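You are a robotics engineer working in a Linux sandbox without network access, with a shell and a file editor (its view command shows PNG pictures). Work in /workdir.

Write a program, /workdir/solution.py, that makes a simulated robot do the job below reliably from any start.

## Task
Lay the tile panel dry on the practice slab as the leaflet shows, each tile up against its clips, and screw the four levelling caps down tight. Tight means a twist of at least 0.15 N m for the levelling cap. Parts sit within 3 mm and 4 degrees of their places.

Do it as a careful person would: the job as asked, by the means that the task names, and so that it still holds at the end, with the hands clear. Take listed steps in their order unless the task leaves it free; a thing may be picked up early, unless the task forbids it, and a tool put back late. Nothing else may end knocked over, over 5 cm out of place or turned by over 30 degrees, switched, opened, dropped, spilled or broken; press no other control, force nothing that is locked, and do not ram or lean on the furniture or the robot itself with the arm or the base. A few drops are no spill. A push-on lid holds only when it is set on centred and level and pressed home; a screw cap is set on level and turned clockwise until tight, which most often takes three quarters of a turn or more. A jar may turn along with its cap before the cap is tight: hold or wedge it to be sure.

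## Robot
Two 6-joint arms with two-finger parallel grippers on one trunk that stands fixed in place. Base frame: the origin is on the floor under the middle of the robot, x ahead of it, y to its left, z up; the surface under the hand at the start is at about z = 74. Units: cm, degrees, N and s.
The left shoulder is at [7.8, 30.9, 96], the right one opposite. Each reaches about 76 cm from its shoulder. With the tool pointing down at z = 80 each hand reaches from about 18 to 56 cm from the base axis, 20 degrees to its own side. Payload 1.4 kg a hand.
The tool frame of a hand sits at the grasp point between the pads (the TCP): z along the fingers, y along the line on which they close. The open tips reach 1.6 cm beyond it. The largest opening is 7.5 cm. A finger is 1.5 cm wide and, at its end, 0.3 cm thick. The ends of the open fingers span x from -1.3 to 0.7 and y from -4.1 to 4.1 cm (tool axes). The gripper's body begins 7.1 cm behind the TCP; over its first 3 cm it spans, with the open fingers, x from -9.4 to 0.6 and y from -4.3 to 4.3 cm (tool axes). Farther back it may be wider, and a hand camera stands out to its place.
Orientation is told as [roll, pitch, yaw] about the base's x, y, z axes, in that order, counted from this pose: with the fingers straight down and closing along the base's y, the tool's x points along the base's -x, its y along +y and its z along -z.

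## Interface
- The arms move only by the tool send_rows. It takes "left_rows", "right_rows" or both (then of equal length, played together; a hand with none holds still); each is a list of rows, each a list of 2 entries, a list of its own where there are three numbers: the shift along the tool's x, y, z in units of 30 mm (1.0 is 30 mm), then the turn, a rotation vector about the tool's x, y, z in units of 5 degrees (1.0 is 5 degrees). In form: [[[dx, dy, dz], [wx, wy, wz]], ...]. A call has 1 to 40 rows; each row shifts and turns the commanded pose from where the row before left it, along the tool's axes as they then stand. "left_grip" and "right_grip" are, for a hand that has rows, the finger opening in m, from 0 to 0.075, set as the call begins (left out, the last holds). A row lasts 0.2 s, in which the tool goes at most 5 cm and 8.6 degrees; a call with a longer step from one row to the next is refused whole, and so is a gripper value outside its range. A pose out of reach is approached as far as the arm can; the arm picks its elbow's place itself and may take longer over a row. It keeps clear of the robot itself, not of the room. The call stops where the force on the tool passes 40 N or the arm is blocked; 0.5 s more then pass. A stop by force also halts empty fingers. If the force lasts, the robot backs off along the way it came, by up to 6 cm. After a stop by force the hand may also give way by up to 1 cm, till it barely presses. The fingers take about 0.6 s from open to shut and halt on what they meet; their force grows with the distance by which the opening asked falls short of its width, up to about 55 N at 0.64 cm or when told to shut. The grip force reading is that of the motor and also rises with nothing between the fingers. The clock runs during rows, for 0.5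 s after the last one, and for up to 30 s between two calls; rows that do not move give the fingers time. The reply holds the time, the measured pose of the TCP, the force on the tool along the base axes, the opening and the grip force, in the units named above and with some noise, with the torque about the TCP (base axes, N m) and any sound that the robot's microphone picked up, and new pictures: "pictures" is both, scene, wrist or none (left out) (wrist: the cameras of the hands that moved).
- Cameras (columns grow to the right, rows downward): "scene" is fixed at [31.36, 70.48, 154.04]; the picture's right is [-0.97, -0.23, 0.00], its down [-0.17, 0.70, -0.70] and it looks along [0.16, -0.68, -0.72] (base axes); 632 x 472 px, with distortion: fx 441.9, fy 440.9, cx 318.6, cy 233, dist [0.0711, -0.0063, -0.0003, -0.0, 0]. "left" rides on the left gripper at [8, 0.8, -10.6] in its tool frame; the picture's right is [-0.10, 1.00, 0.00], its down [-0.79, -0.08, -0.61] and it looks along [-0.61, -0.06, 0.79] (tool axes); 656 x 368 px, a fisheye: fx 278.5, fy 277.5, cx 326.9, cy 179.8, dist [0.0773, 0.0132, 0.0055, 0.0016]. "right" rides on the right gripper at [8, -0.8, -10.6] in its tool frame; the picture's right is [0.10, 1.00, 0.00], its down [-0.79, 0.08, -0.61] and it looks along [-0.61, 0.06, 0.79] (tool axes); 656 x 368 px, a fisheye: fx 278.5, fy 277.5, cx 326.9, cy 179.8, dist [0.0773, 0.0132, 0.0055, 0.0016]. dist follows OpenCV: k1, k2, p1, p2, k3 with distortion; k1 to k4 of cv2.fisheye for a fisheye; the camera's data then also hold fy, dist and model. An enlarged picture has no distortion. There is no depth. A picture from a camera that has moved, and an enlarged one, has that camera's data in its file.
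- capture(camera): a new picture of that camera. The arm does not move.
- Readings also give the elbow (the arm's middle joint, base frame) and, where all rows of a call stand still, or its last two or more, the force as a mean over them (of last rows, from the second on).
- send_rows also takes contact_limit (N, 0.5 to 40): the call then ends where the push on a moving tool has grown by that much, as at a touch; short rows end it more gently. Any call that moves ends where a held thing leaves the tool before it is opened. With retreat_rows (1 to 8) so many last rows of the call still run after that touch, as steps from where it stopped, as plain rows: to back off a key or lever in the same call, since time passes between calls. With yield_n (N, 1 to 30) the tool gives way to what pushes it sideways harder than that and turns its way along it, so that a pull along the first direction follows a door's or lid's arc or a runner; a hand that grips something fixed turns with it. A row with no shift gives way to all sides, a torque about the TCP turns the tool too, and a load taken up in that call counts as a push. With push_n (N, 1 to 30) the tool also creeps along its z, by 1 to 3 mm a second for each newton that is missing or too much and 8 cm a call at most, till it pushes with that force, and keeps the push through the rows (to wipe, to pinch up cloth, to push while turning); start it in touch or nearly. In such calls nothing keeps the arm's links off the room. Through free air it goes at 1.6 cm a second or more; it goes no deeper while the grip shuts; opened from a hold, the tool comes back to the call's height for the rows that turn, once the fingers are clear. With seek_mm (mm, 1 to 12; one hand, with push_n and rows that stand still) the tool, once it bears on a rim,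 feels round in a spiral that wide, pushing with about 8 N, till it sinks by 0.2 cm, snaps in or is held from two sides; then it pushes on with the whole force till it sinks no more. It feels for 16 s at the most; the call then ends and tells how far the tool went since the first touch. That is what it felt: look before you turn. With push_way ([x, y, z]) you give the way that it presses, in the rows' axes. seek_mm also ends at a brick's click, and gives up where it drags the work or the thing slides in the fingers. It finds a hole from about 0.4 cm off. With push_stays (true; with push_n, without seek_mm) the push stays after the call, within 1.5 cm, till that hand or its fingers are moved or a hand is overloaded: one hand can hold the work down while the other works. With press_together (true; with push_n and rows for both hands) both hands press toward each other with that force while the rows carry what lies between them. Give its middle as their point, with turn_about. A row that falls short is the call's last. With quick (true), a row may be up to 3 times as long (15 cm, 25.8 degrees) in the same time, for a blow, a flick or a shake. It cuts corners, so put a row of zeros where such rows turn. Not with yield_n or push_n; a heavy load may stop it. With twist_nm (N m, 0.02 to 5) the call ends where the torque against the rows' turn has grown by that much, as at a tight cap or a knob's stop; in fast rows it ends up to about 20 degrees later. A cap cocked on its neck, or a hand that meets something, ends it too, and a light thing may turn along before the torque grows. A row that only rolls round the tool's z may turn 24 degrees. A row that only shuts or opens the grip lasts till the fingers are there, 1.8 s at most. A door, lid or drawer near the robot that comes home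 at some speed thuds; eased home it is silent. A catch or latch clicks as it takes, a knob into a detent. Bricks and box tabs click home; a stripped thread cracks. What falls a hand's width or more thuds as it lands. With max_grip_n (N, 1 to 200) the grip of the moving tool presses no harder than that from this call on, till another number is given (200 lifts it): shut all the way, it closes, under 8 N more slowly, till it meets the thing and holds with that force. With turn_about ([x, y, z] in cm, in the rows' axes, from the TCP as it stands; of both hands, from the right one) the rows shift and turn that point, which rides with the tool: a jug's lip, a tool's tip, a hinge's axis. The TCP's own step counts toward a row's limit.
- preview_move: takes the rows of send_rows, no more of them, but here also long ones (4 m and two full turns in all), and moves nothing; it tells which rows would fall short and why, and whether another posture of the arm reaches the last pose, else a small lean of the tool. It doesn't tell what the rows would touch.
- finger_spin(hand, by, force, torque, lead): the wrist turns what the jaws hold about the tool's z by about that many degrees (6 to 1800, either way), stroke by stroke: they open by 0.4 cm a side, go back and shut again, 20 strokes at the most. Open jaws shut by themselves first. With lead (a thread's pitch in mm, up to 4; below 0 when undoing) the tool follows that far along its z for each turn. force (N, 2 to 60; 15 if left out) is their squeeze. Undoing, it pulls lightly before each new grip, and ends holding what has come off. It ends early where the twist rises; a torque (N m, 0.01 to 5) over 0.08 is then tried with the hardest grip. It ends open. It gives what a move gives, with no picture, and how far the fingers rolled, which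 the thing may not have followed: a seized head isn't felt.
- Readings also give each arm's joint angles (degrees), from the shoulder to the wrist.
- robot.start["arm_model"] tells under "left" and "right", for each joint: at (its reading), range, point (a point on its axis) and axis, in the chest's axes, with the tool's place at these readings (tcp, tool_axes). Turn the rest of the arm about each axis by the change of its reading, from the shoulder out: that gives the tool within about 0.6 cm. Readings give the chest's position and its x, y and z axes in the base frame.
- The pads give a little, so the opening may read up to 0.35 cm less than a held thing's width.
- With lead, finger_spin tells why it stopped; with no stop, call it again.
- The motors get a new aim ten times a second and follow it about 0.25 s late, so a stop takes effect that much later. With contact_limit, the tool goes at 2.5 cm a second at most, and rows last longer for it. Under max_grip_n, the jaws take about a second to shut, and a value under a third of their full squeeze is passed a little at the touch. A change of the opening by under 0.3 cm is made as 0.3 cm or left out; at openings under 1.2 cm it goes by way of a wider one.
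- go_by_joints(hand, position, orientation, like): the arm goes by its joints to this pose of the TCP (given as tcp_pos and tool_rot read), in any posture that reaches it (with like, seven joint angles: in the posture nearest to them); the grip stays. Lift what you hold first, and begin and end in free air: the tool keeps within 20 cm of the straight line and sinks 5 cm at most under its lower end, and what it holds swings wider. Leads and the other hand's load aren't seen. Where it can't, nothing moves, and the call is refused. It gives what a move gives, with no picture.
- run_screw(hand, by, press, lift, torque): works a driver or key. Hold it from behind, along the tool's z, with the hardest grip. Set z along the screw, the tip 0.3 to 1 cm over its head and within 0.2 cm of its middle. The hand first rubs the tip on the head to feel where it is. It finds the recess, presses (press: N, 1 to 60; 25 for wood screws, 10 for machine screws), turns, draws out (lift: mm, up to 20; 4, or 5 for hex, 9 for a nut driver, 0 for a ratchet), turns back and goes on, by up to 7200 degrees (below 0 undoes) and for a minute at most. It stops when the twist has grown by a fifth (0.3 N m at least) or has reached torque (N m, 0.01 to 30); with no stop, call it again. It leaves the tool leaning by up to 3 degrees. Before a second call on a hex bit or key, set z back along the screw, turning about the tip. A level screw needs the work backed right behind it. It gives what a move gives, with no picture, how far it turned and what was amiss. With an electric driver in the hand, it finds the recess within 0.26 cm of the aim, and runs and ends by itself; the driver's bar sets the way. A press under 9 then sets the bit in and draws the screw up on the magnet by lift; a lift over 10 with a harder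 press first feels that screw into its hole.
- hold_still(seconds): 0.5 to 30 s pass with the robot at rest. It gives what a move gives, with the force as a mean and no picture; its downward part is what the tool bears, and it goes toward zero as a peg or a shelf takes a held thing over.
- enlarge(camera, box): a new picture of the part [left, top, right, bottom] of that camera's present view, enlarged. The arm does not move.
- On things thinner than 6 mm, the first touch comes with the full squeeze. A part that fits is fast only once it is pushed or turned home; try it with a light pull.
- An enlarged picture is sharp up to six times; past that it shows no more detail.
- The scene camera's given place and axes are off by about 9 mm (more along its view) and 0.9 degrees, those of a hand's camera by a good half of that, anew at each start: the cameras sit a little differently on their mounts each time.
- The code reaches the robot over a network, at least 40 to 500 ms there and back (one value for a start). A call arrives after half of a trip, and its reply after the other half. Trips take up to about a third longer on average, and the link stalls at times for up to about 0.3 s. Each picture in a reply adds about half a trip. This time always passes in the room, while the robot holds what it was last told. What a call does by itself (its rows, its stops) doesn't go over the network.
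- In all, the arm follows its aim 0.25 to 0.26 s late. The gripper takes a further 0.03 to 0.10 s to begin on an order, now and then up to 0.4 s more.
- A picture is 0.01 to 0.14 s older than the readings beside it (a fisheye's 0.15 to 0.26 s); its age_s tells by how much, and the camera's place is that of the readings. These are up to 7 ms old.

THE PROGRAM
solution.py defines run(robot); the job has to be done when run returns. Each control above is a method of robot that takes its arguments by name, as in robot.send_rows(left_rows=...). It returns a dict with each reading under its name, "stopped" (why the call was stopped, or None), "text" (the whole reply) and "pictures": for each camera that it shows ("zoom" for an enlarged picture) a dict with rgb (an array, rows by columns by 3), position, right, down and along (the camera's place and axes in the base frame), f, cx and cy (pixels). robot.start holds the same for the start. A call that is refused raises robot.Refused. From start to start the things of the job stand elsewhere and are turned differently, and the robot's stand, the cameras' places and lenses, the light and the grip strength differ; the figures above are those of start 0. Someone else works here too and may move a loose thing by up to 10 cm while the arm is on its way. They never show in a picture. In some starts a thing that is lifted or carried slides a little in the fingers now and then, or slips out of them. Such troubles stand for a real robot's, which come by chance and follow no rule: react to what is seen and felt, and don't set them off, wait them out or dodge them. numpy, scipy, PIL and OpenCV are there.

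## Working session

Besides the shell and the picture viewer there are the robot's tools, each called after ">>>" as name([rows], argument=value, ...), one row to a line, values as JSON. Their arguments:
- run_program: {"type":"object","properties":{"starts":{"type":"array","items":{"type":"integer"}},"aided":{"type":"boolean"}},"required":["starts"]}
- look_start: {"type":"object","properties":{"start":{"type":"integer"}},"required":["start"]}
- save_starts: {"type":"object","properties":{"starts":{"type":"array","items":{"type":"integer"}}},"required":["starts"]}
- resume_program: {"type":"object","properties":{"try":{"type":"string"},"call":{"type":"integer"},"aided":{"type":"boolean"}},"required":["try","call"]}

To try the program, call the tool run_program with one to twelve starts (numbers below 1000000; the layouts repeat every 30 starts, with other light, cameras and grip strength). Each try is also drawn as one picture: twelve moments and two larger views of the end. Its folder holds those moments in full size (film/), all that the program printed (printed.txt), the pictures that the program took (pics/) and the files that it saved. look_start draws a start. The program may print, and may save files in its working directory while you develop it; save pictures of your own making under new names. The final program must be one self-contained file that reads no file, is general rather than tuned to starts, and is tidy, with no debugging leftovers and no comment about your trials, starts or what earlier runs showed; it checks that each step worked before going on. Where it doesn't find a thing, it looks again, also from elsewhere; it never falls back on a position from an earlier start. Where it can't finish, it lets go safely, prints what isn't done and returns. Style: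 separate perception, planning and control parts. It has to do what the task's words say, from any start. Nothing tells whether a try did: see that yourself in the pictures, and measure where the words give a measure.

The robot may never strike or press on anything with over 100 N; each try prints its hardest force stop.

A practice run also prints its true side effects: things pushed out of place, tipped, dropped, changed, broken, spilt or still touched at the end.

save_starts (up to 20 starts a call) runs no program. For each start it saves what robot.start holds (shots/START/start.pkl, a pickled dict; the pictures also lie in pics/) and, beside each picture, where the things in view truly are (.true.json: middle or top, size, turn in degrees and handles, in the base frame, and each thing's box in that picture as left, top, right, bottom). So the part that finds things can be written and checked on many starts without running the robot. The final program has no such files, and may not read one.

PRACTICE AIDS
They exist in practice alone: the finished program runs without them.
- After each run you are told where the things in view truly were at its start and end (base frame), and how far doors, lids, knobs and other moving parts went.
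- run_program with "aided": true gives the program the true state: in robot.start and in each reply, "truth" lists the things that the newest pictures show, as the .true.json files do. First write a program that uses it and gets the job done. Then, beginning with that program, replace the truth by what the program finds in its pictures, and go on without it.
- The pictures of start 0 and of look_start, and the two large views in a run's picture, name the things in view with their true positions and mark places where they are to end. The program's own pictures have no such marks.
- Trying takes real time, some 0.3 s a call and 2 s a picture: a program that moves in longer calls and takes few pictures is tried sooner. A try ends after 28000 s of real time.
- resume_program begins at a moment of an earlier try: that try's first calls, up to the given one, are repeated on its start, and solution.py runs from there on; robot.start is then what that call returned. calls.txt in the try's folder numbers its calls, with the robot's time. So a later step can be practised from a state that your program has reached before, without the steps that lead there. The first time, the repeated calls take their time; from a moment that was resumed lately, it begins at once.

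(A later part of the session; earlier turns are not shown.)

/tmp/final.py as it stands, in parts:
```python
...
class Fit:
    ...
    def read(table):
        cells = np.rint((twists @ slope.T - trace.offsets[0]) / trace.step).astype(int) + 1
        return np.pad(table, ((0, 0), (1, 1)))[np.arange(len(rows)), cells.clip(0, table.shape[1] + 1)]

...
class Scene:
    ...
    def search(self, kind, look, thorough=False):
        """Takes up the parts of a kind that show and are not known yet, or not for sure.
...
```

```bash
sed -n 2340,2800p /tmp/final.py
```

```text
        if arrived:
            arm.grip(0.0, max_grip_n=GRIP_FORCE[part.kind.sort])
        if arrived and self.holds(arm, pick.grip):
            self.scene.letdowns.pop()
            self.held, self.grip = part, grip_made(part, pick, arm.tool, arm.opening)
            self.taken, self.overruns = self.grip, 0
            arm.load = WEIGHT[part.kind.sort], apply(inverse(self.grip.tool), part.kind.shape.centre)
        else:
            arm.grip(pick.opening)
        arm.glide([backed_off(arm.tool, 3.0)], 0.8)
        return self.held is not None

    def measure_grip(self, arm):
        """Looks how the part sits in the hand. Gives by how far its corners differ from what was thought."""
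        part, corners = self.held, self.held.kind.shape.corners
        look = self.look(arm, apply(arm.tool @ inverse(self.grip.tool), corners))
        if not self.holds(arm, self.grip):
            raise Stopped("the part has slipped out")
        thought = part.pose = look.tool @ inverse(self.grip.tool)
        found, slid = find_in_hand(part.kind, look.tool @ inverse(self.taken.tool), look, self.scene.others(part))
        if found is not None:
            part.pose, self.grip = found, Grip(inverse(found) @ look.tool, self.grip.width)
            self.taken = self.grip if slid else self.taken
        return np.linalg.norm(apply(part.pose, corners) - apply(thought, corners), axis=1).max()

    def bring(self, route, arm, aside):
        """Carries the held part to over where it is to be set down. Gives the put, if there is one."""
        for _ in range(3):
            put = route.put(arm, self.grip, aside)
            if put is None:
                break
            self.travel(arm, put.poses[0] @ self.grip.tool)
            if self.measure_grip(arm) < 0.6:
                break
        return put

    def descend(self, arm, put):
        """Lowers the held part in stages till it touches down. Gives False if it comes to rest too high."""
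        touch, height = put.poses[1], put.way.height
        corners = self.held.kind.shape.corners
        for level in np.linspace(height, -0.2, 2 + int(height / 1.3))[1:]:
            arm.glide([shifted(touch, UP * level) @ self.grip.tool], 0.4)
            rise = (apply(arm.tool @ inverse(self.grip.tool), corners) - apply(touch, corners))[:, 2].max() - max(level, 0)
            if rise > (1.0 if not put.is_final else 0.6 if level > 0 else 0.48):
                return False
        return True

    def slide(self, arm, stage, goal):
        """Pushes the held part down and up against its guides. Gives by how much its bearing point misses its mark.
        A part that has run past its guides may sit higher in the hand than it seems, and is aimed lower."""
        point = apply(inverse(goal @ self.grip.tool), stage.point)
        aim = shifted(goal, 0.12 * stage.push - (0.1 + 0.3 * min(self.overruns, 2)) * UP)
        force = SLIDE_FORCE * stage.push - DOWN_FORCE * UP
        for _ in range(4):
            arm.glide([aim @ self.grip.tool], 0.2 if stage.push.any() else 1.2, press=(force, point))
            miss, yaw = apply(arm.tool, point) - stage.point, twist_between(goal @ self.grip.tool, arm.tool)[5]
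            beyond = miss * stage.push
            if not stage.push.any() or beyond.max() > 0.5 or (beyond.min() > -0.08 and abs(yaw) < 0.9):
                break
            force = force + 0.7 * stage.push * (beyond < -0.08)
            aim = turned_about(aim, -UP * yaw * 0.8 * (abs(yaw) > 0.6), stage.point)
        return miss

    def guide_in(self, arm, stage, goal):
        """Slides the held part on to a stage. Gives False if it runs well past its guides, or if a tile
        is caught short of them or tips in the fingers."""
        miss = self.slide(arm, stage, goal)
        beyond = miss * stage.push
        if beyond.max() > 0.75:
            self.overruns += 1
            return False
        return self.held.kind.sort != "tile" or (beyond.min() > -0.11 and miss[2] > -0.4)

    def seat(self, arm, put, leeway):
        """Takes the held part along its way. Gives whether it is to be let go where it has got to:
        low enough, and within some leeway of its guides."""
        stages = zip(put.way.stages[1:], put.poses[2:])
        if not self.descend(arm, put):
            return False
        if put.way.binds:
            with contextlib.suppress(Stopped):
                for stage, goal in stages:
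                    self.slide(arm, stage, goal)
            return True
        if not all(self.guide_in(arm, stage, goal) for stage, goal in stages):
            return False
        if not put.is_final:
            return True
        self.measure_grip(arm)
        miss = twist_between(put.poses[-1], self.held.pose)[:3]
        return miss[2] < HIGHEST_RELEASE[self.held.kind.sort] and np.abs(miss * put.way.stages[-1].push).max() < leeway

    def set_down(self, route, arm, tries):
        """Carries the held part on and lets go of it; after that many tries at its place, on a spare spot.
        A miss that keeps coming back is likely an error of sight, so the leeway grows from try to try.
        Gives the put, or None if the part is still held."""
        for count in range(tries + 2):
            put = self.bring(route, arm, aside=count >= tries)
            if put is None:
                continue
            if self.seat(arm, put, 0.45 + 0.17 * count):
                self.release(arm, put.way.rest)
                return put
            route.place.disturbed |= put.is_final
            arm.relax()
            arm.glide([shifted(arm.tool, UP * put.way.height)], 0.5)
        return None

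    def release(self, arm, rest):
        """Lets go of the held part, which should come to rest at that pose, and backs off."""
        part, grip = self.held, self.grip
        self.held = self.grip = arm.load = None
        part.pose, part.spread = rest, spread_of(0.15, 1.5)
        terrain = Terrain(self.scene.others(part))
        gap = min((RELEASE_GAP, 0.4, 0.7), key=lambda gap: terrain.crowding(arm.tool[None], grip.width, grip.opening(gap))[0] - gap)
        self._withdraw(arm, grip.opening(gap))

    @staticmethod
    def _withdraw(arm, opening):
        arm.relax()
        arm.grip(opening)
        arm.glide([backed_off(arm.tool, 1.5), backed_off(arm.tool, 5.0)], (0.5, 1.2))
        arm.grip(WIDEST_OPENING)

    def let_go(self):
        """Sets the held part down on whatever lies under it."""
        arm, part = self.busy[0], self.held
        hanging = arm.tool @ inverse(self.grip.tool)
        drop = Terrain(self.scene.others(part)).gaps(hanging[None], part.kind.shape.skin[0], (0.0,))[0][0]
        with contextlib.suppress(Stopped):
            arm.glide([shifted(arm.tool, -UP * drop)], 0.5)
        self.release(arm, arm.tool @ inverse(self.grip.tool))

    def push(self, push, distance):
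        """Pushes a part over that distance, up to its stop."""
        arm = push.arm
        start, end = (shifted(push.tool, push.direction * way) for way in (-PUSH_RUN_UP, distance + 0.1))
        self.travel(arm, shifted(start, UP * 2.5), push.opening)
        self.look(arm)
        arm.glide([start], 0.5)
        if self._close_in(arm, start):
            arm.glide([push.tool], 0.25)
            for strength in PUSH_FORCE * np.array([1.0, 1.8, 2.6]):
                arm.glide([end], 0.2, press=(push.direction * strength, UP * FINGER_TIP))
                if twist_between(arm.tool, end)[:3] @ push.direction < 0.2:
                    break
            arm.relax()
        back = shifted(arm.tool, -push.direction * 0.5)
        arm.glide([back, shifted(back, UP * 4.5)], (0.4, 1.2))
        arm.grip(WIDEST_OPENING)

    def _reach_round(self, stroke, angle, height):
        """Brings the open jaws round a cap."""
        self.travel(stroke.arm, backed_off(stroke.at(angle, height), 3.0), stroke.opening)
        self.look(stroke.arm)
        stroke.arm.glide([stroke.at(angle, height)], 0.7)

    @staticmethod
    def _turn(stroke, start, end, height, speed, twist):
        """Grips a cap anew at one angle of a stroke and turns it to another, or till it withstands a twist (N m).
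        The hand bears down, so that the cap does not pull its clip out of the pocket.
        Gives how far it has turned, and whether it has met that twist."""
        arm, press = stroke.arm, (-UP * SCREW_FORCE, stroke.grip_point)
        arm.glide(stroke.arc(stroke.angle_of(arm.tool), start, height), RUNNING_SPEED, stroke.opening, max_grip_n=SCREW_SQUEEZE)
        arm.cancel_drift(6)
        try:
            arm.glide(stroke.arc(start, end, height, THREAD_PITCH), speed, 0.0, press,
                      surge=2.0 * (speed > TIGHTENING_SPEED), max_grip_n=SCREW_SQUEEZE, twist_nm=twist)
        except Stopped as stop:
            if "torque" not in str(stop):
                raise
            return stroke.angle_of(arm.tool) - start, True
        if abs(end - stroke.angle_of(arm.tool)) > 1.5:
            arm.relax()
        return end - start, False

    def _tighten(self, stroke, height):
        """Turns a cap slowly till it withstands the full twist from the outset. Gives False if it still runs freely."""
        start, free_turns = (stroke.angle - TIGHTENING_ANGLE) / 2, 0
        for _ in range(6):
            turned, met = self._turn(stroke, start, start + TIGHTENING_ANGLE, height, TIGHTENING_SPEED, TIGHT_TWIST)
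            free_turns += not met
            if (met and turned < 6) or free_turns == 2:
                break
        return met

    def screw(self, stroke, cap):
        """Runs a cap down till it is snug, and then tightens it. Gives whether it has got tight."""
        height, snug_twist, tight = stroke.height_of(cap), SNUG_TWIST, False
        self._reach_round(stroke, 0, height)
        for _ in range(math.ceil((height + 0.6) / THREAD_PITCH * 360 / stroke.angle) + 1):
            speed = RUNNING_SPEED if height > 0.3 else RUNNING_SPEED / 2
            turned, snug = self._turn(stroke, 0, stroke.angle, height, speed, snug_twist)
            height -= THREAD_PITCH * turned / 360
            cap.pose = flat_pose(stroke.foot + UP * max(height, 0.0))
            if snug:
                snug_twist = min(1.3 * snug_twist, 0.15)
                if tight := self._tighten(stroke, height):
                    break
        self._withdraw(stroke.arm, stroke.opening)
        return tight

    def unscrew(self, stroke, cap):
        """Loosens a cap by one stroke."""
        height = stroke.height_of(cap)
        self._reach_round(stroke, stroke.angle, height)
        self._turn(stroke, stroke.angle, 0, height, RUNNING_SPEED, 4 * TIGHT_TWIST)
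        self._withdraw(stroke.arm, stroke.opening)

    def recover(self):
        """After a stop: notes whether the held part has slipped out, and lifts the hands clear."""
        for arm in self.busy:
            with contextlib.suppress(Stopped):
                arm.relax()
            if self.held is not None and not self.holds(arm, self.grip):
                self.held.pose = arm.tool @ inverse(self.grip.tool)
                self.scene.lose(self.held)
                self.held = self.grip = arm.load = None
            with contextlib.suppress(Stopped):
                if self.held is None:
                    arm.grip(arm.opening + 0.6)
                arm.glide([backed_off(arm.tool, 3.0)], 0.8)


# =============================================================================
# The job
# =============================================================================

MOST_TRIES, MOST_ROUNDS = 16, 4
PUSH_OPENING, HIGHEST_TIGHT_CAP, FALL_RANGE = 6.8, 0.65, 13.0


def tightening_order(cap):
    """A turning cap drags the tiles under it along. Of the two caps on an outer row's
    middle tile, the one that drags it toward its clips comes first."""
    x, y = cap.pose[:2, 3]
    return x, -x * y


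class Job:
    """Works through the leaflet's steps, and goes back to whatever is found out of its place."""

    def __init__(self, robot):
        self.hands = Hands(robot)
        self.scene, self.steps = self.hands.scene, leaflet_steps()
        self.places = [place for step in self.steps for place in step]
        self.caps = sorted(self.steps[-1], key=tightening_order)

    def attempt(self, action, *arguments, times=1):
        """Carries out an action; where the robot stops it, the hands are lifted clear before the next time."""
        for _ in range(times):
            try:
                return action(*arguments)
            except Stopped as stop:
                self.hands.recover()
        return None

    def get_ready(self, arm):
        if not self.hands.find_slab(arm):
            return False
        self.hands.calibrate(arm)
        self.hands.survey(arm)
        return True

    def loose(self, kind):
        """The loose parts of a kind; if one of them lies on the slab, that one."""
        parts = [part for part in self.scene.parts if part.kind is kind and not part.placed]
        return [part for part in parts if over_slab(part.centre)] or parts

    def route_to(self, place):
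        parts = [self.hands.held] if self.hands.held else self.loose(place.kind)
        return best_route(self.hands.arms, parts, self.scene, place) if parts else None

    def next_place(self):
        """The open place of the earliest step; of several, the one that is begun or else the hardest to serve."""
        for step in self.steps:
            places = [place for place in step if place.part is None]
            if places:
                begun = [place for place in places if place.tries]
                return begun[0] if begun else max(places, key=lambda place: getattr(self.route_to(place), "cost", 0))
        return None

    def find_missing(self):
        """Looks for the parts that are not where they were, and checks what they may have fallen on."""
        while self.scene.missing and self.hands.held is None:
            part = self.scene.missing[-1]
            point = np.array([*part.centre[:2], 0.0])
            self.hands.search_round(point, part.kind)
            self.scene.missing.remove(part)
            self.review([place for place in self.places if norm(place.pose[:3, 3] - point) < FALL_RANGE])

    def carry(self, route, tries=3):
        """Takes a part along one leg of a route; with no tries at its place, aside.
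        Gives the put, or None if that has not worked."""
        hands = self.hands
        if hands.held is None:
            pick = hands.approach(route)
            if pick is None:
                return None
            if not hands.take(route.part, pick):
                return None
            hands.measure_grip(pick.arm)
        return hands.set_down(route, hands.busy[0], tries)

    def push_home(self, place, part, sits):
        """Pushes a tile up to its clips if there is a gap. Gives whether it was pushed.
        Tight caps are loosened for that only if the gap is wide or the tile does not sit."""
        gap, clamps = place.gap(part), [cap for cap in self.caps if cap.tight and cap.borders(place)]
        if gap < (LARGEST_CLAMPED_GAP if sits and clamps else LARGEST_GAP):
            return False
        for cap in clamps:
            self.loosen(cap)
        point = place.pose[:3, 3] + place.outward * (2.5 + gap) - Y_AXIS * np.sign(place.pose[1, 3])
        push = plan_push(self.hands.arms, Terrain(self.scene.parts), point, -place.outward, PUSH_OPENING, (0.3, 0.95))
        if push is not None:
            self.hands.push(push, gap)
            part.pose = place.pose
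        return push is not None

    def confirm(self, place, part, from_here=False):
        """Checks that a part sits in its place, and pushes it there if that is all it lacks."""
        sits = self.hands.inspect(place, part, from_here)
        for _ in range(2):
            if sits is None or not self.push_home(place, part, sits):
                break
            sits = self.hands.inspect(place, part, True)
        place.part, part.placed, place.faulty = part if sits else None, bool(sits), False
        place.rejections, place.disturbed = place.rejections + (not sits), place.disturbed or not sits
        if sits is None:
            self.scene.lose(part)

    def is_clamped(self, place, part):
        """Whether a part lies about at its place, where it is screwed on or has a cap over it."""
        error = place.error(part)
        if place.kind is CAP:
            return norm(error[:2]) < 1 and error[2] < THREAD_LENGTH - 0.35
        return norm(error[:2]) < 2 and any(cap.part and cap.borders(place) for cap in self.caps)

    def clearing_route(self, part):
        """A route for a loose part that keeps the fingers from another one, if there is such a part."""
        skin = apply(part.pose, part.kind.shape.skin[0])
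        for other, place in itertools.product(self.scene.others(part), self.places):
            if not other.placed and place.part is None and place.kind is other.kind and other.distance(skin).min() < 1.5:
                route = best_route(self.hands.arms, [other], self.scene, place)
                if not self.is_clamped(place, other) and route.pick() is not None:
                    return route
        return None

    def get_at(self, place, part):
        """Deals with a part that can't be taken: clears the way to it, or else looks at it again."""
        if not self.is_clamped(place, part) and (route := self.clearing_route(part)) is not None:
            self.carry(route, 0)
        elif norm(place.error(part)[:3]) > 2:
            self.scene.lose(part)
        elif place.rejections < 4:
            self.confirm(place, part)
        else:
            place.part, place.faulty, part.placed = part, True, True

    def serve(self, place):
        """One try at a place."""
        route = self.route_to(place)
        if route is None:
            if not self.hands.search_round(place.pose[:3, 3], place.kind):
                place.tries += MOST_TRIES // 3
            return
        part, free_hand = route.part, self.hands.held is None
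        if free_hand and place.admits(part):
            self.confirm(place, part)
        elif free_hand and (self.is_clamped(place, part) or route.pick() is None):
            self.get_at(place, part)
        elif (put := self.carry(route)) is not None and put.is_final:
            self.confirm(place, part, True)

    def is_hemmed_in(self, place):
        """A clip under a tile, and a tile between two others, can't move and hardly shows."""
        tiles = sum(other.part is not None and other.kind.sort == "tile" and other.borders(place) for other in self.places)
        return tiles >= {"clip": 1, "tile": 2}.get(place.kind.sort, math.inf)

    def review(self, places):
        """Checks that parts still sit in their places."""
        for place in sorted(places, key=lambda place: place.pose[1, 3] * -self.hands.busy[0].side):
            if place.part is not None and not self.is_hemmed_in(place):
                self.attempt(self.confirm, place, place.part, times=3)

    def lay(self):
        """Fills the open places. Gives whether it has filled them all."""
        while True:
            self.attempt(self.find_missing, times=3)
            place = self.next_place()
            if place is None or place.tries >= MOST_TRIES:
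                return place is None
            place.tries += 1
            self.attempt(self.serve, place)
            if place.disturbed and self.hands.held is None and (place.part is not None or place.tries % 3 == 0):
                place.disturbed = False
                self.review([other for other in self.places if other.borders(place)])

    def stroke_for(self, cap):
        return plan_stroke(self.hands.arms, self.scene.parts, cap.pose[:3, 3])

    def loosen(self, cap):
        if (stroke := self.stroke_for(cap)) is not None:
            cap.tight = False
            self.hands.unscrew(stroke, cap.part)

    def tighten(self, cap):
        """Screws a cap tight and checks that it is down on the tiles; one that has jammed higher up is freed."""
        if (stroke := self.stroke_for(cap)) is None:
            return
        tight = self.attempt(self.hands.screw, stroke, cap.part)
        self.confirm(cap, cap.part, True)
        if tight and cap.part is not None:
            cap.tight = True
            if stroke.height_of(cap.part) > HIGHEST_TIGHT_CAP:
                self.loosen(cap)

    def tighten_all(self):
        for cap in self.caps * 3:
            if cap.part is not None and not cap.tight:
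                self.attempt(self.tighten, cap)

    def undone(self):
        return [place for place in self.places if place.part is None or (place.kind is CAP and not place.tight)]

    def work(self):
        """Setting the caps on may jolt the outer tiles and tightening may drag them, so each is followed by a review."""
        for _ in range(MOST_ROUNDS):
            if not self.undone() or not self.lay():
                break
            self.review([place for place in self.places if place.outward is not None])
            if self.lay():
                self.tighten_all()
                self.review([place for place in self.places if place.kind is not CAP])

    def finish(self):
        """Empties the hand, tightens any cap that has been left loose, and tells what has not been done."""
        if self.hands.held is not None:
            self.attempt(self.hands.let_go)
        self.tighten_all()
        for arm in list(self.hands.busy):
            self.attempt(self.hands.park, arm, times=3)
        faults = [place.name + (" is not tight" if place.part else " is not in place") for place in self.undone()]
        faults += [place.name + " does not seem to sit well" for place in self.places if place.faulty]
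        print("Not done: " + "; ".join(faults) + "." if faults else "The panel is laid and its caps are tight.")


def run(robot):
    job = Job(robot)
    if all(job.attempt(job.get_ready, arm, times=3) for arm in job.hands.arms):
        job.work()
    job.finish()
```

```bash
sed -n 944,992p /tmp/final.py; echo ......; sed -n 1536,1562p /tmp/final.py
```

```text
def colour_match(part, look, others, glare=False):
    """How well the colours suit the part where it should show, and the share of it that shows."""
    points, normals = part.kind.shape.skin
    points = apply(part.pose, points)
    facing = (unit(look.eye[:3, 3] - points) * (normals @ part.pose[:3, :3].T)).sum(axis=1)
    points, facing = points[facing > 0], facing[facing > 0]
    view, seen = look.views[0], look.in_camera(points)
    weights = facing * (view.shows(seen) & ~look.hidden(points, others))
    alike = likeness(part.kind.colours + part.kind.glare * glare, view.colours(view.project(seen)[None])[0])
    return float(alike @ weights / max(weights.sum(), 1e-6)), float(weights.sum() / facing.sum())


def sight_spread(look, point, across, along, turns):
    """A spread that is widest along the line of sight to a point."""
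    sight = unit(point - look.eye[:3, 3])
    spread = spread_of(across, turns)
    spread[:3, :3] += np.outer(sight, sight) * along ** 2
    return spread


def leant(kind, guess, leans):
    """A pose turned about the part's middle by each of some rotation vectors, in the part's axes."""
    return [guess @ turned_about(np.eye(4), lean, kind.shape.centre) for lean in leans]


def flat_guesses(kind, look):
    """Poses at which a tile or a trim may lie, from where its colour fills an oblong of its size.
    For each such patch the level poses come first, then the leaning ones."""
    half = kind.shape.corners.max(axis=0)
    low = np.maximum(WORK_AREA[0] - 5, look.eye[:2, 3] - 36)
    high = np.minimum(WORK_AREA[1], look.eye[:2, 3] + 36)
    top = TopView(look, low, high, BOARD_Z + min(half[2], 0.5 + half[:2].min() / 5), 0.3)
    alike, scores = likeness(kind.colours, top.colours), []
    yaws = np.arange(0, 180, 9 if kind.sort == "tile" else 4)
    for yaw in yaws:
        inside, share = top.mean(alike, half[:2], yaw)
        around, _ = top.mean(alike, half[:2] + 1.2, yaw, hole=tuple(half[:2] + 0.5))
        scores.append((inside - 0.8 * around) * np.minimum(share / 0.6, 1))
    for guess in top.peaks(scores, yaws, 1.2, 0.25, 8):
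        guess[2, 3], sight = BOARD_Z, guess[:3, 3] - look.eye[:3, 3]
        poses = [shifted(guess, sight * rise / sight[2]) for rise in ((1.0, 2.0) if over_slab(guess[:3, 3], 1.0) else (0.0, -1.2))]
        level = [p for upright in poses for p in leant(kind, upright, RESTING_TURNS[kind.sort])]
        leaning = leant(kind, shifted(poses[0], sight * 0.7 / sight[2]), LEANING_TURNS[kind.sort])
        yield ([(p, sight_spread(look, p[:3, 3], 0.4, 0.8, turns)) for p in level for turns in ((2, 2, 3), (9, 9, 4))],
               [(p, sight_spread(look, p[:3, 3], 0.6, 1.2, (9, 9, 5))) for p in leaning])


@functools.cache
......

CORNERS = list(itertools.product((1, -1), repeat=2))
SEATING_LIMITS = {"trim": (0.22, 0.22, 0.2, 8.0, 0.9, 1.5), "clip": (0.17, 0.17, 0.2, 2.4, 2.4, 3.5),
                  "tile": (0.27, 0.38, 0.23, 1.7, 2.6, 3.0), "cap": (0.45, 0.45, 0.4, 10.0, 10.0, 180.0)}
TASK_LIMITS = (0.3, 0.3, 0.3, 4.0, 4.0, 4.0)
FINGER_ROOM, LARGEST_GAP, LARGEST_CLAMPED_GAP = 0.7, 0.15, 0.35


def trim_place(x, y):
    """A trim comes in from the outer side of its groove, where no tile can be in its way."""
    rest = flat_pose((x, y, -GROOVE_DEPTH))
    steps = [((1.3, 15), (0.35, 0.28)), ((1.3, 15), (0, 0.28)), ((0, 15), (0, 0.28)), ((0, 14), (0, 0)), ((0, 3), (0, 0))]
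    ways = [edge_first(rest, (7.85, 0.5), corner, steps, 2.0) for corner in CORNERS if corner[1] * y < 0]
    return Place(f"the edge trim at y = {y:.0f}", TRIM, rest, ways)


def clip_place(x, y):
    rest = flat_pose((x, y, -POCKET_DEPTH))
    ways = [edge_first(rest, (1.5, 1.8), corner, [(leans, (0.36, 0.36)), (leans, (0, 0))], 2.0, (max(leans) - 6) / 15)
            for corner in CORNERS for leans in ((6, 6), (13, 6), (6, 13))]
    return Place(f"the clip at x = {x:.0f}, y = {y:.0f}", CLIP, rest, ways)


def tile_place(kind, row, column):
    """Tiles of the middle row go down between the clips' straps, hardly short, or a corner would catch on one.
    The others are set down a little farther out, where a finger has room, and are then pushed up to their clips.
    A tile whose inner edge is raised has no guide to slide against."""
```

```bash
cd /workdir/dev; cat > lint.py <<'EOF'
import ast, sys, re, collections
src = open(sys.argv[1]).read(); tree = ast.parse(src)
loads = collections.Counter(); attrs = collections.Counter()
for n in ast.walk(tree):
    if isinstance(n, ast.Name) and isinstance(n.ctx, ast.Load): loads[n.id] += 1
    if isinstance(n, ast.Attribute) and isinstance(n.ctx, ast.Load): attrs[n.attr] += 1
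for n in tree.body:
    names = []
    if isinstance(n, (ast.FunctionDef, ast.ClassDef)): names = [n.name]
    elif isinstance(n, ast.Assign): names = [x.id for t in n.targets for x in ast.walk(t) if isinstance(x, ast.Name)]
    elif isinstance(n, (ast.Import, ast.ImportFrom)): names = [a.asname or a.name for a in n.names]
    for name in names:
        if not loads[name]: print("unused top", name)
    if isinstance(n, ast.ClassDef):
        for m in n.body:
            ms = [m.name] if isinstance(m, ast.FunctionDef) else [x.id for x in ast.walk(m) if isinstance(x, ast.Name) and isinstance(x.ctx, ast.Store)]
            for name in ms:
                if not name.startswith("__") and not attrs[name] and not loads[name]: print("unused member", n.name, name)
for n in ast.walk(tree):
    if isinstance(n, ast.Attribute) and isinstance(n.ctx, ast.Store) and not attrs[n.attr]: print("attr never read", n.attr, n.lineno)
    if isinstance(n, ast.FunctionDef):
        ld = {x.id for x in ast.walk(n) if isinstance(x, ast.Name) and isinstance(x.ctx, ast.Load)}
        st = {x.id for x in ast.walk(n) if isinstance(x, ast.Name) and isinstance(x.ctx, ast.Store)}
        st |= {a.arg for a in n.args.args + n.args.kwonlyargs} | {h.name for h in ast.walk(n) if isinstance(h, ast.ExceptHandler) and h.name}
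        for v in st - ld - {"_", "self"}: print("unused local", n.name, v)
for i, l in enumerate(src.splitlines(), 1):
    if len(l) > 130: print("long", i, len(l))
    if re.search(r"\bprint\(|\bopen\(|REC|DEV|truth|TODO|debug", l): print("look", i, l.strip()[:100])
print(collections.Counter(min(len(l)//10*10, 140) for l in src.splitlines() if len(l) > 100))
EOF
python3 lint.py /tmp/final.py; grep -n '# DEV$' src/*.py | cut -c1-170
```

```text
unused top wrap
unused local attempt stop
long 985 131
long 1040 137
long 1183 135
long 1220 132
long 1224 136
long 1569 131
long 1713 136
long 2318 133
long 2454 132
look 2784 print("Not done: " + "; ".join(faults) + "." if faults else "The panel is laid and its caps are tigh
Counter({100: 141, 110: 83, 120: 34, 130: 10})
src/50_search.py:108:            self.last = None  # DEV
src/50_search.py:126:        self.last = fit  # DEV
src/50_search.py:143:        self.last = fit  # DEV
src/55_scene.py:5:FOUND = []  # DEV
src/55_scene.py:251:            FOUND.append(best)  # DEV
src/70_arm.py:103:        self.force, self.moment = np.array(reply[self.hand + "_contact_force"]), np.array(reply[self.hand + "_moment"])  # DEV
src/70_arm.py:154:        before = self.tool  # DEV
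src/70_arm.py:159:            print("   refused")  # DEV
src/70_arm.py:161:        REC.note(tag="sync", hand=self.hand, calls=self.reckoned, jump=twist_between(before, self.tool))  # DEV
src/70_arm.py:210:        REC.note(tag="follow", hand=self.hand, q=self.joints, cmd=self.command, goal=self.goal, dirs=directions, run=run, bend=bend, slack=self.slack, l
src/70_arm.py:237:            print("   far off", twist_between(self.linkage.tool(self.posture), self.linkage.tool(self.goal)))  # DEV
src/70_arm.py:258:        REC.note(tag="lag", hand=self.hand, trail=self.command - self.joints, came=came, burden=self._burden(self.joints), lead=self.lag.lead(came, *sel
src/80_skills.py:54:        before = look.tool  # DEV
src/80_skills.py:56:        REC.note(tag="look", hand=arm.hand, eye=look.eye, tool=look.tool, pred=before, ok=look.anchored, fit=arm.eye.last and (arm.eye.last.agreement,
src/80_skills.py:108:            print(f"   #{REC.n} search", [(p.centre.round(1).tolist(), round(p.credit, 2)) for p in self.scene.parts if p.kind is kind and not p.plac
src/80_skills.py:121:                print(f"   #{REC.n} inspect", yaw, "no look" if look is None else "not anchored")  # DEV
src/80_skills.py:125:            print(f"   #{REC.n} inspect", yaw, np.array(credits), place.error(part), "sd", np.sqrt(np.diag(part.spread)), place.admits(part), place.i
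src/82_hands.py:29:            print(f"   #{REC.n} hover credit {part.credit:.2f}", part.centre, part in self.scene.parts)  # DEV
src/82_hands.py:46:        print("   at", _, twist_between(tool, arm.tool))  # DEV
src/82_hands.py:60:        print("   width", arm.opening, pick.grip.width)  # DEV
src/82_hands.py:82:        print(f"   #{REC.n} grip", found is not None, "SLID" * slid, twist_between(inverse(look.tool) @ thought, inverse(self.grip.tool)), look.anchore
src/82_hands.py:83:        REC.note(tag="grip", kind=part.kind.name, pose=part.pose, guess=thought)  # DEV
src/82_hands.py:101:        print("   hover", twist_between(put.poses[0], self.held.pose))  # DEV
src/82_hands.py:105:            print(f"   level {level:.1f} rise {rise:.2f}", twist_between(shifted(touch, UP * max(level, 0)), arm.tool @ inverse(self.grip.tool)))  # D
src/82_hands.py:120:            print("   slide", force, "miss", miss, twist_between(goal @ self.grip.tool, arm.tool)[3:])  # DEV
src/82_hands.py:153:        print("   seen", twist_between(put.poses[-1], self.held.pose))  # DEV
src/82_hands.py:165:            print(f"  #{REC.n} put", put.is_final, desc(put.poses[-1] @ self.grip.tool), round(put.cost, 1), put.way.stages[-1].push)  # DEV
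src/82_hands.py:210:                print("   pushed", strength, twist_between(end, arm.tool))  # DEV
src/82_hands.py:236:            print(f"   #{REC.n} h {height:.2f} twist {twist:.2f} met after {stroke.angle_of(arm.tool) - start:.1f}", str(stop)[:60])  # DEV
src/82_hands.py:240:        print(f"   #{REC.n} h {height:.2f} twist {twist:.2f} Mz {arm.moment[2]:.2f} w {arm.opening}", twist_between(stroke.at(end, height - THREAD_PIT
src/90_job.py:33:                print(f"#{REC.n} STOPPED in {action.__name__}:", stop)  # DEV
src/90_job.py:66:            print(f"#{REC.n} looking for", part.kind.name, part.centre)  # DEV
src/90_job.py:79:                print(f"#{REC.n} {route.place.name}: no pick after the approach", route.part in self.scene.parts)  # DEV
src/90_job.py:81:            print(f"#{REC.n} {route.place.name}: {pick.arm.hand} {desc(pick.tool)} cost {route.cost:.1f} lean {lean_of(route.part.pose):.0f}")  # DEV
src/90_job.py:97:        print(f"  #{REC.n} push {gap:.2f}", push and (push.arm.hand, desc(push.tool), round(push.cost, 1)))  # DEV
src/90_job.py:112:        if not sits: print(f"#{REC.n} NOT SEATED", place.name, sits)  # DEV
src/90_job.py:135:        print(f"#{REC.n} no pick for", place.name, part.centre, lean_of(part.pose))  # DEV
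src/90_job.py:149:            print(f"#{REC.n} no part for", place.name)  # DEV
src/90_job.py:170:                print(f"#{REC.n} review", place.name)  # DEV
src/90_job.py:180:            REC.checkpoint(self)  # DEV
src/90_job.py:192:            print(f"#{REC.n} loosen", cap.name)  # DEV
src/90_job.py:200:        print(f"#{REC.n} tighten {cap.name}: {stroke.arm.hand} {stroke.angle} {desc(stroke.tool)} cost {stroke.cost:.1f} h {stroke.height_of(cap.part):.
src/90_job.py:211:                REC.checkpoint(self)  # DEV
src/90_job.py:222:            REC.checkpoint(self)  # DEV
src/90_job.py:226:                REC.checkpoint(self)  # DEV
```

```bash
cd /workdir/dev; cat ed.py; grep -n "wrap(" *.py src/*.py | cut -c1-120 | head; awk 'length > 120 && !/# DEV$/ {print FILENAME":"FNR": "$0}' src/*.py
```

```text
def sub(f,a,b,c=1):
    f='/workdir/dev/src/'+f+('' if f.endswith('.py') else '.py');s=open(f).read();assert a in s,(f,a);open(f,'w').write(s.replace(a,b,c))
def between(f,a,b,new):
    f='/workdir/dev/src/'+f+('' if f.endswith('.py') else '.py');s=open(f).read();i=s.index(a);j=s.index(b,i+1) if b else len(s);open(f,'w').write(s[:i]+new+s[j:])
t16.py:10:        used.add(id(m));dy=wrap(yaw_of(m.pose)-yaw_of(p.pose),180) if p.kind is not CAP else 0
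t62.py:12:                    c=np.array(t['centre'])-S;k=(int(np.sign(c[0])),int(np.sign(c[1])));o.setdefault(k,[]).app
t63.py:16:        yaw=0 if pl.kind is CAP else wrap(t['yaw']+90-yaw_of(pl.pose),180)
t63.py:17:        if pl.kind is TRIM:yaw=wrap(t['yaw']+90,180)
src/10_geometry.py:93:def wrap(angle, period=360.0):
src/20_things.py:65:     solid = Solid(oblong(7.765, 0.415, 0.0) + oblong(7.85, 0.5, 0.085) + oblong(7.85, 0.5, 1.25) + oblong(7.85, 0.45, 1.3))
src/40_arm_model.py:50:         return np.degrees(np.stack([-self.side * swing, lift, elbow - 2 * np.maximum(0, cosine - 1), pitch - lift - elbow,
src/55_scene.py:53:         poses = [shifted(guess, sight * rise / sight[2]) for rise in ((1.0, 2.0) if over_slab(guess[:3, 3], 1.0) else (0.0, -1.2))]
src/55_scene.py:77:     fresh = ((points[:, :2] > WORK_AREA[0]) & (points[:, :2] < WORK_AREA[1] + 3)).all(axis=1) & (ranges < FARTHEST_SIGHT)
src/55_scene.py:108:         for i in dict.fromkeys([*upright[np.argsort(costs[upright])[:2]], *np.argsort(costs)[:4], *lying[np.argsort(costs[lying])[:2]]]):
src/55_scene.py:194:         return [letdown for letdown in self.letdowns if letdown.kind is part.kind and norm(letdown.centre - part.centre) < 1.5]
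src/55_scene.py:252:             if (best.centre[:2] > WORK_AREA[0]).all() and (best.centre[:2] < far_edge).all() and best.credit > (0.4 if lumpy else 0.6):
src/55_scene.py:262:                 step = self.judge(part.kind, trial.pose, trial.spread + spread_of(0.03, 0.2), look, others, least_shown, scope)
src/55_scene.py:289:         or if it has sat in its place, a pose in which it lies level is tried first. Gives the credits of the looks that show it."""
src/55_scene.py:293:                    for leaning in leant(part.kind, guess, [(roll, 0, 0) for roll in ((0, 45, -45, 90) if part.kind is TRIM else (0,))])]
src/60_room.py:8: HAND_BODY = np.array([(x, y, z) for x in np.linspace(-9.4, 0.6, 8) for y in np.linspace(-4.3, 4.3, 7) for z in (-7.1, -10.1)
src/60_room.py:10:                      + [(x, y, z) for x, z in ((9.0, -9.84), (10.5, -11.8), (5.0, -10.5)) for y in (-2.0, -0.7, 0.7, 2.0)]
src/60_room.py:22:         points += [(x, side * y, z) for x in np.linspace(least, greatest, 3 if z > 1 else 2) for y in ys for side in (1, -1)]
src/60_room.py:86:         touch, close, near = (np.clip(-gap, 0, 1) for gap in self.gaps(tools, finger_points(closed, opened), (0.1, 0.35, 0.7)))
src/60_room.py:89:         return (45 * touch + 2.0 * np.minimum(4 * close, 1) + 0.5 * np.minimum(4 * near, 1) + 40 * np.clip(0.6 - body, 0, 1)
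src/60_room.py:106:     inward = unit((calibration.base[:3, :3] @ calibration.linkage.shoulder + calibration.base[:3, 3] - point) * (1, 1, 0))
src/62_grips.py:41:         return [pinch(90, tilt, (0, along, 0), 5.0, (along / 4) ** 2, 0.2) for tilt in tilts for along in (-3, -1.5, 0, 1.5, 3)]
src/62_grips.py:46:         return upright + [Grip(pose(kind.shape.centre, turn(X_AXIS * 90)) @ grip.tool, grip.width, grip.cost) for grip in lying]
src/62_grips.py:134:         turns = [turn_vector(rotation @ self.pose[:3, :3].T) for rotation in (part.pose @ symmetries(self.kind))[:, :3, :3]]
src/62_grips.py:180:     steps = [((1.3, 15), (0.35, 0.28)), ((1.3, 15), (0, 0.28)), ((0, 15), (0, 0.28)), ((0, 14), (0, 0)), ((0, 3), (0, 0))]
src/62_grips.py:202:         steps = [((roll, 0), (0, 0.04))] * 3 if unguided else [((roll, 7), (0, short)), ((roll, 7), (0, 0)), ((roll, 0.5), (0, 0))]
src/64_routes.py:118:         terrain, letdowns, picks = Terrain(self.scene.others(self.part), self.part), self.scene.letdowns_at(self.part), []
src/64_routes.py:125:                 extras = extras + 0.5 + (letdown.hand == arm.hand) * (0.3 + 2.5 * np.exp(-(unlikeness(tools, letdown.tool) / 2.5) ** 2))
src/64_routes.py:126:             options = [(pick_costs(arm.calibration, terrain, tools, grip, gap) + extras + extra, gap) for gap, extra in PICK_GAPS]
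src/64_routes.py:140:         tools = self.spots[:, None, None] @ (self.turns @ np.array([lean for lean, _ in self.leans])[:, None] @ grip.tool)
src/66_pushes.py:86:         costs = np.maximum(*(strain(arm.calibration, shifted(tools, UP * height)) for height in (0.0, THREAD_LENGTH + 3)))
src/66_pushes.py:90:             strokes.append(Stroke(arm, foot, tools[worst.argmin()], steps * STROKE_STEP, opening, worst.min() + 16 / steps))
src/70_arm.py:137:                 reply = self._take(self.robot.send_rows(**{self.hand + "_rows": rows[first:first + MOST_ROWS]}, **options))
src/70_arm.py:156:             self._take(self.robot.go_by_joints(hand=self.hand, position=aim[:3, 3].tolist(), orientation=angles.tolist(),
src/80_skills.py:29:         way = passage(arm.calibration, Terrain(self.scene.others(self.held)), arm.posture, posture, np.concatenate(points))
src/80_skills.py:127:             if sum(credits) > (1.0 if part.kind is TRIM else 0.75) and place.is_plain(part) and (harmless or len(credits) > 2):
src/82_hands.py:35:             if pick and pick.arm is begun.arm and np.all(np.abs(twist_between(begun.tool, pick.tool)) < (1.5, 1.5, 1.5, 10, 10, 10)):
src/82_hands.py:104:             rise = (apply(arm.tool @ inverse(self.grip.tool), corners) - apply(touch, corners))[:, 2].max() - max(level, 0)
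src/82_hands.py:180:         gap = min((RELEASE_GAP, 0.4, 0.7), key=lambda gap: terrain.crowding(arm.tool[None], grip.width, grip.opening(gap))[0] - gap)
src/82_hands.py:230:         arm.glide(stroke.arc(stroke.angle_of(arm.tool), start, height), RUNNING_SPEED, stroke.opening, max_grip_n=SCREW_SQUEEZE)
src/90_job.py:127:             if not other.placed and place.part is None and place.kind is other.kind and other.distance(skin).min() < 1.5:
src/90_job.py:163:         tiles = sum(other.part is not None and other.kind.sort == "tile" and other.borders(place) for other in self.places)
src/90_job.py:218:         """Setting the caps on may jolt the outer tiles and tightening may drag them, so each is followed by a review."""
```

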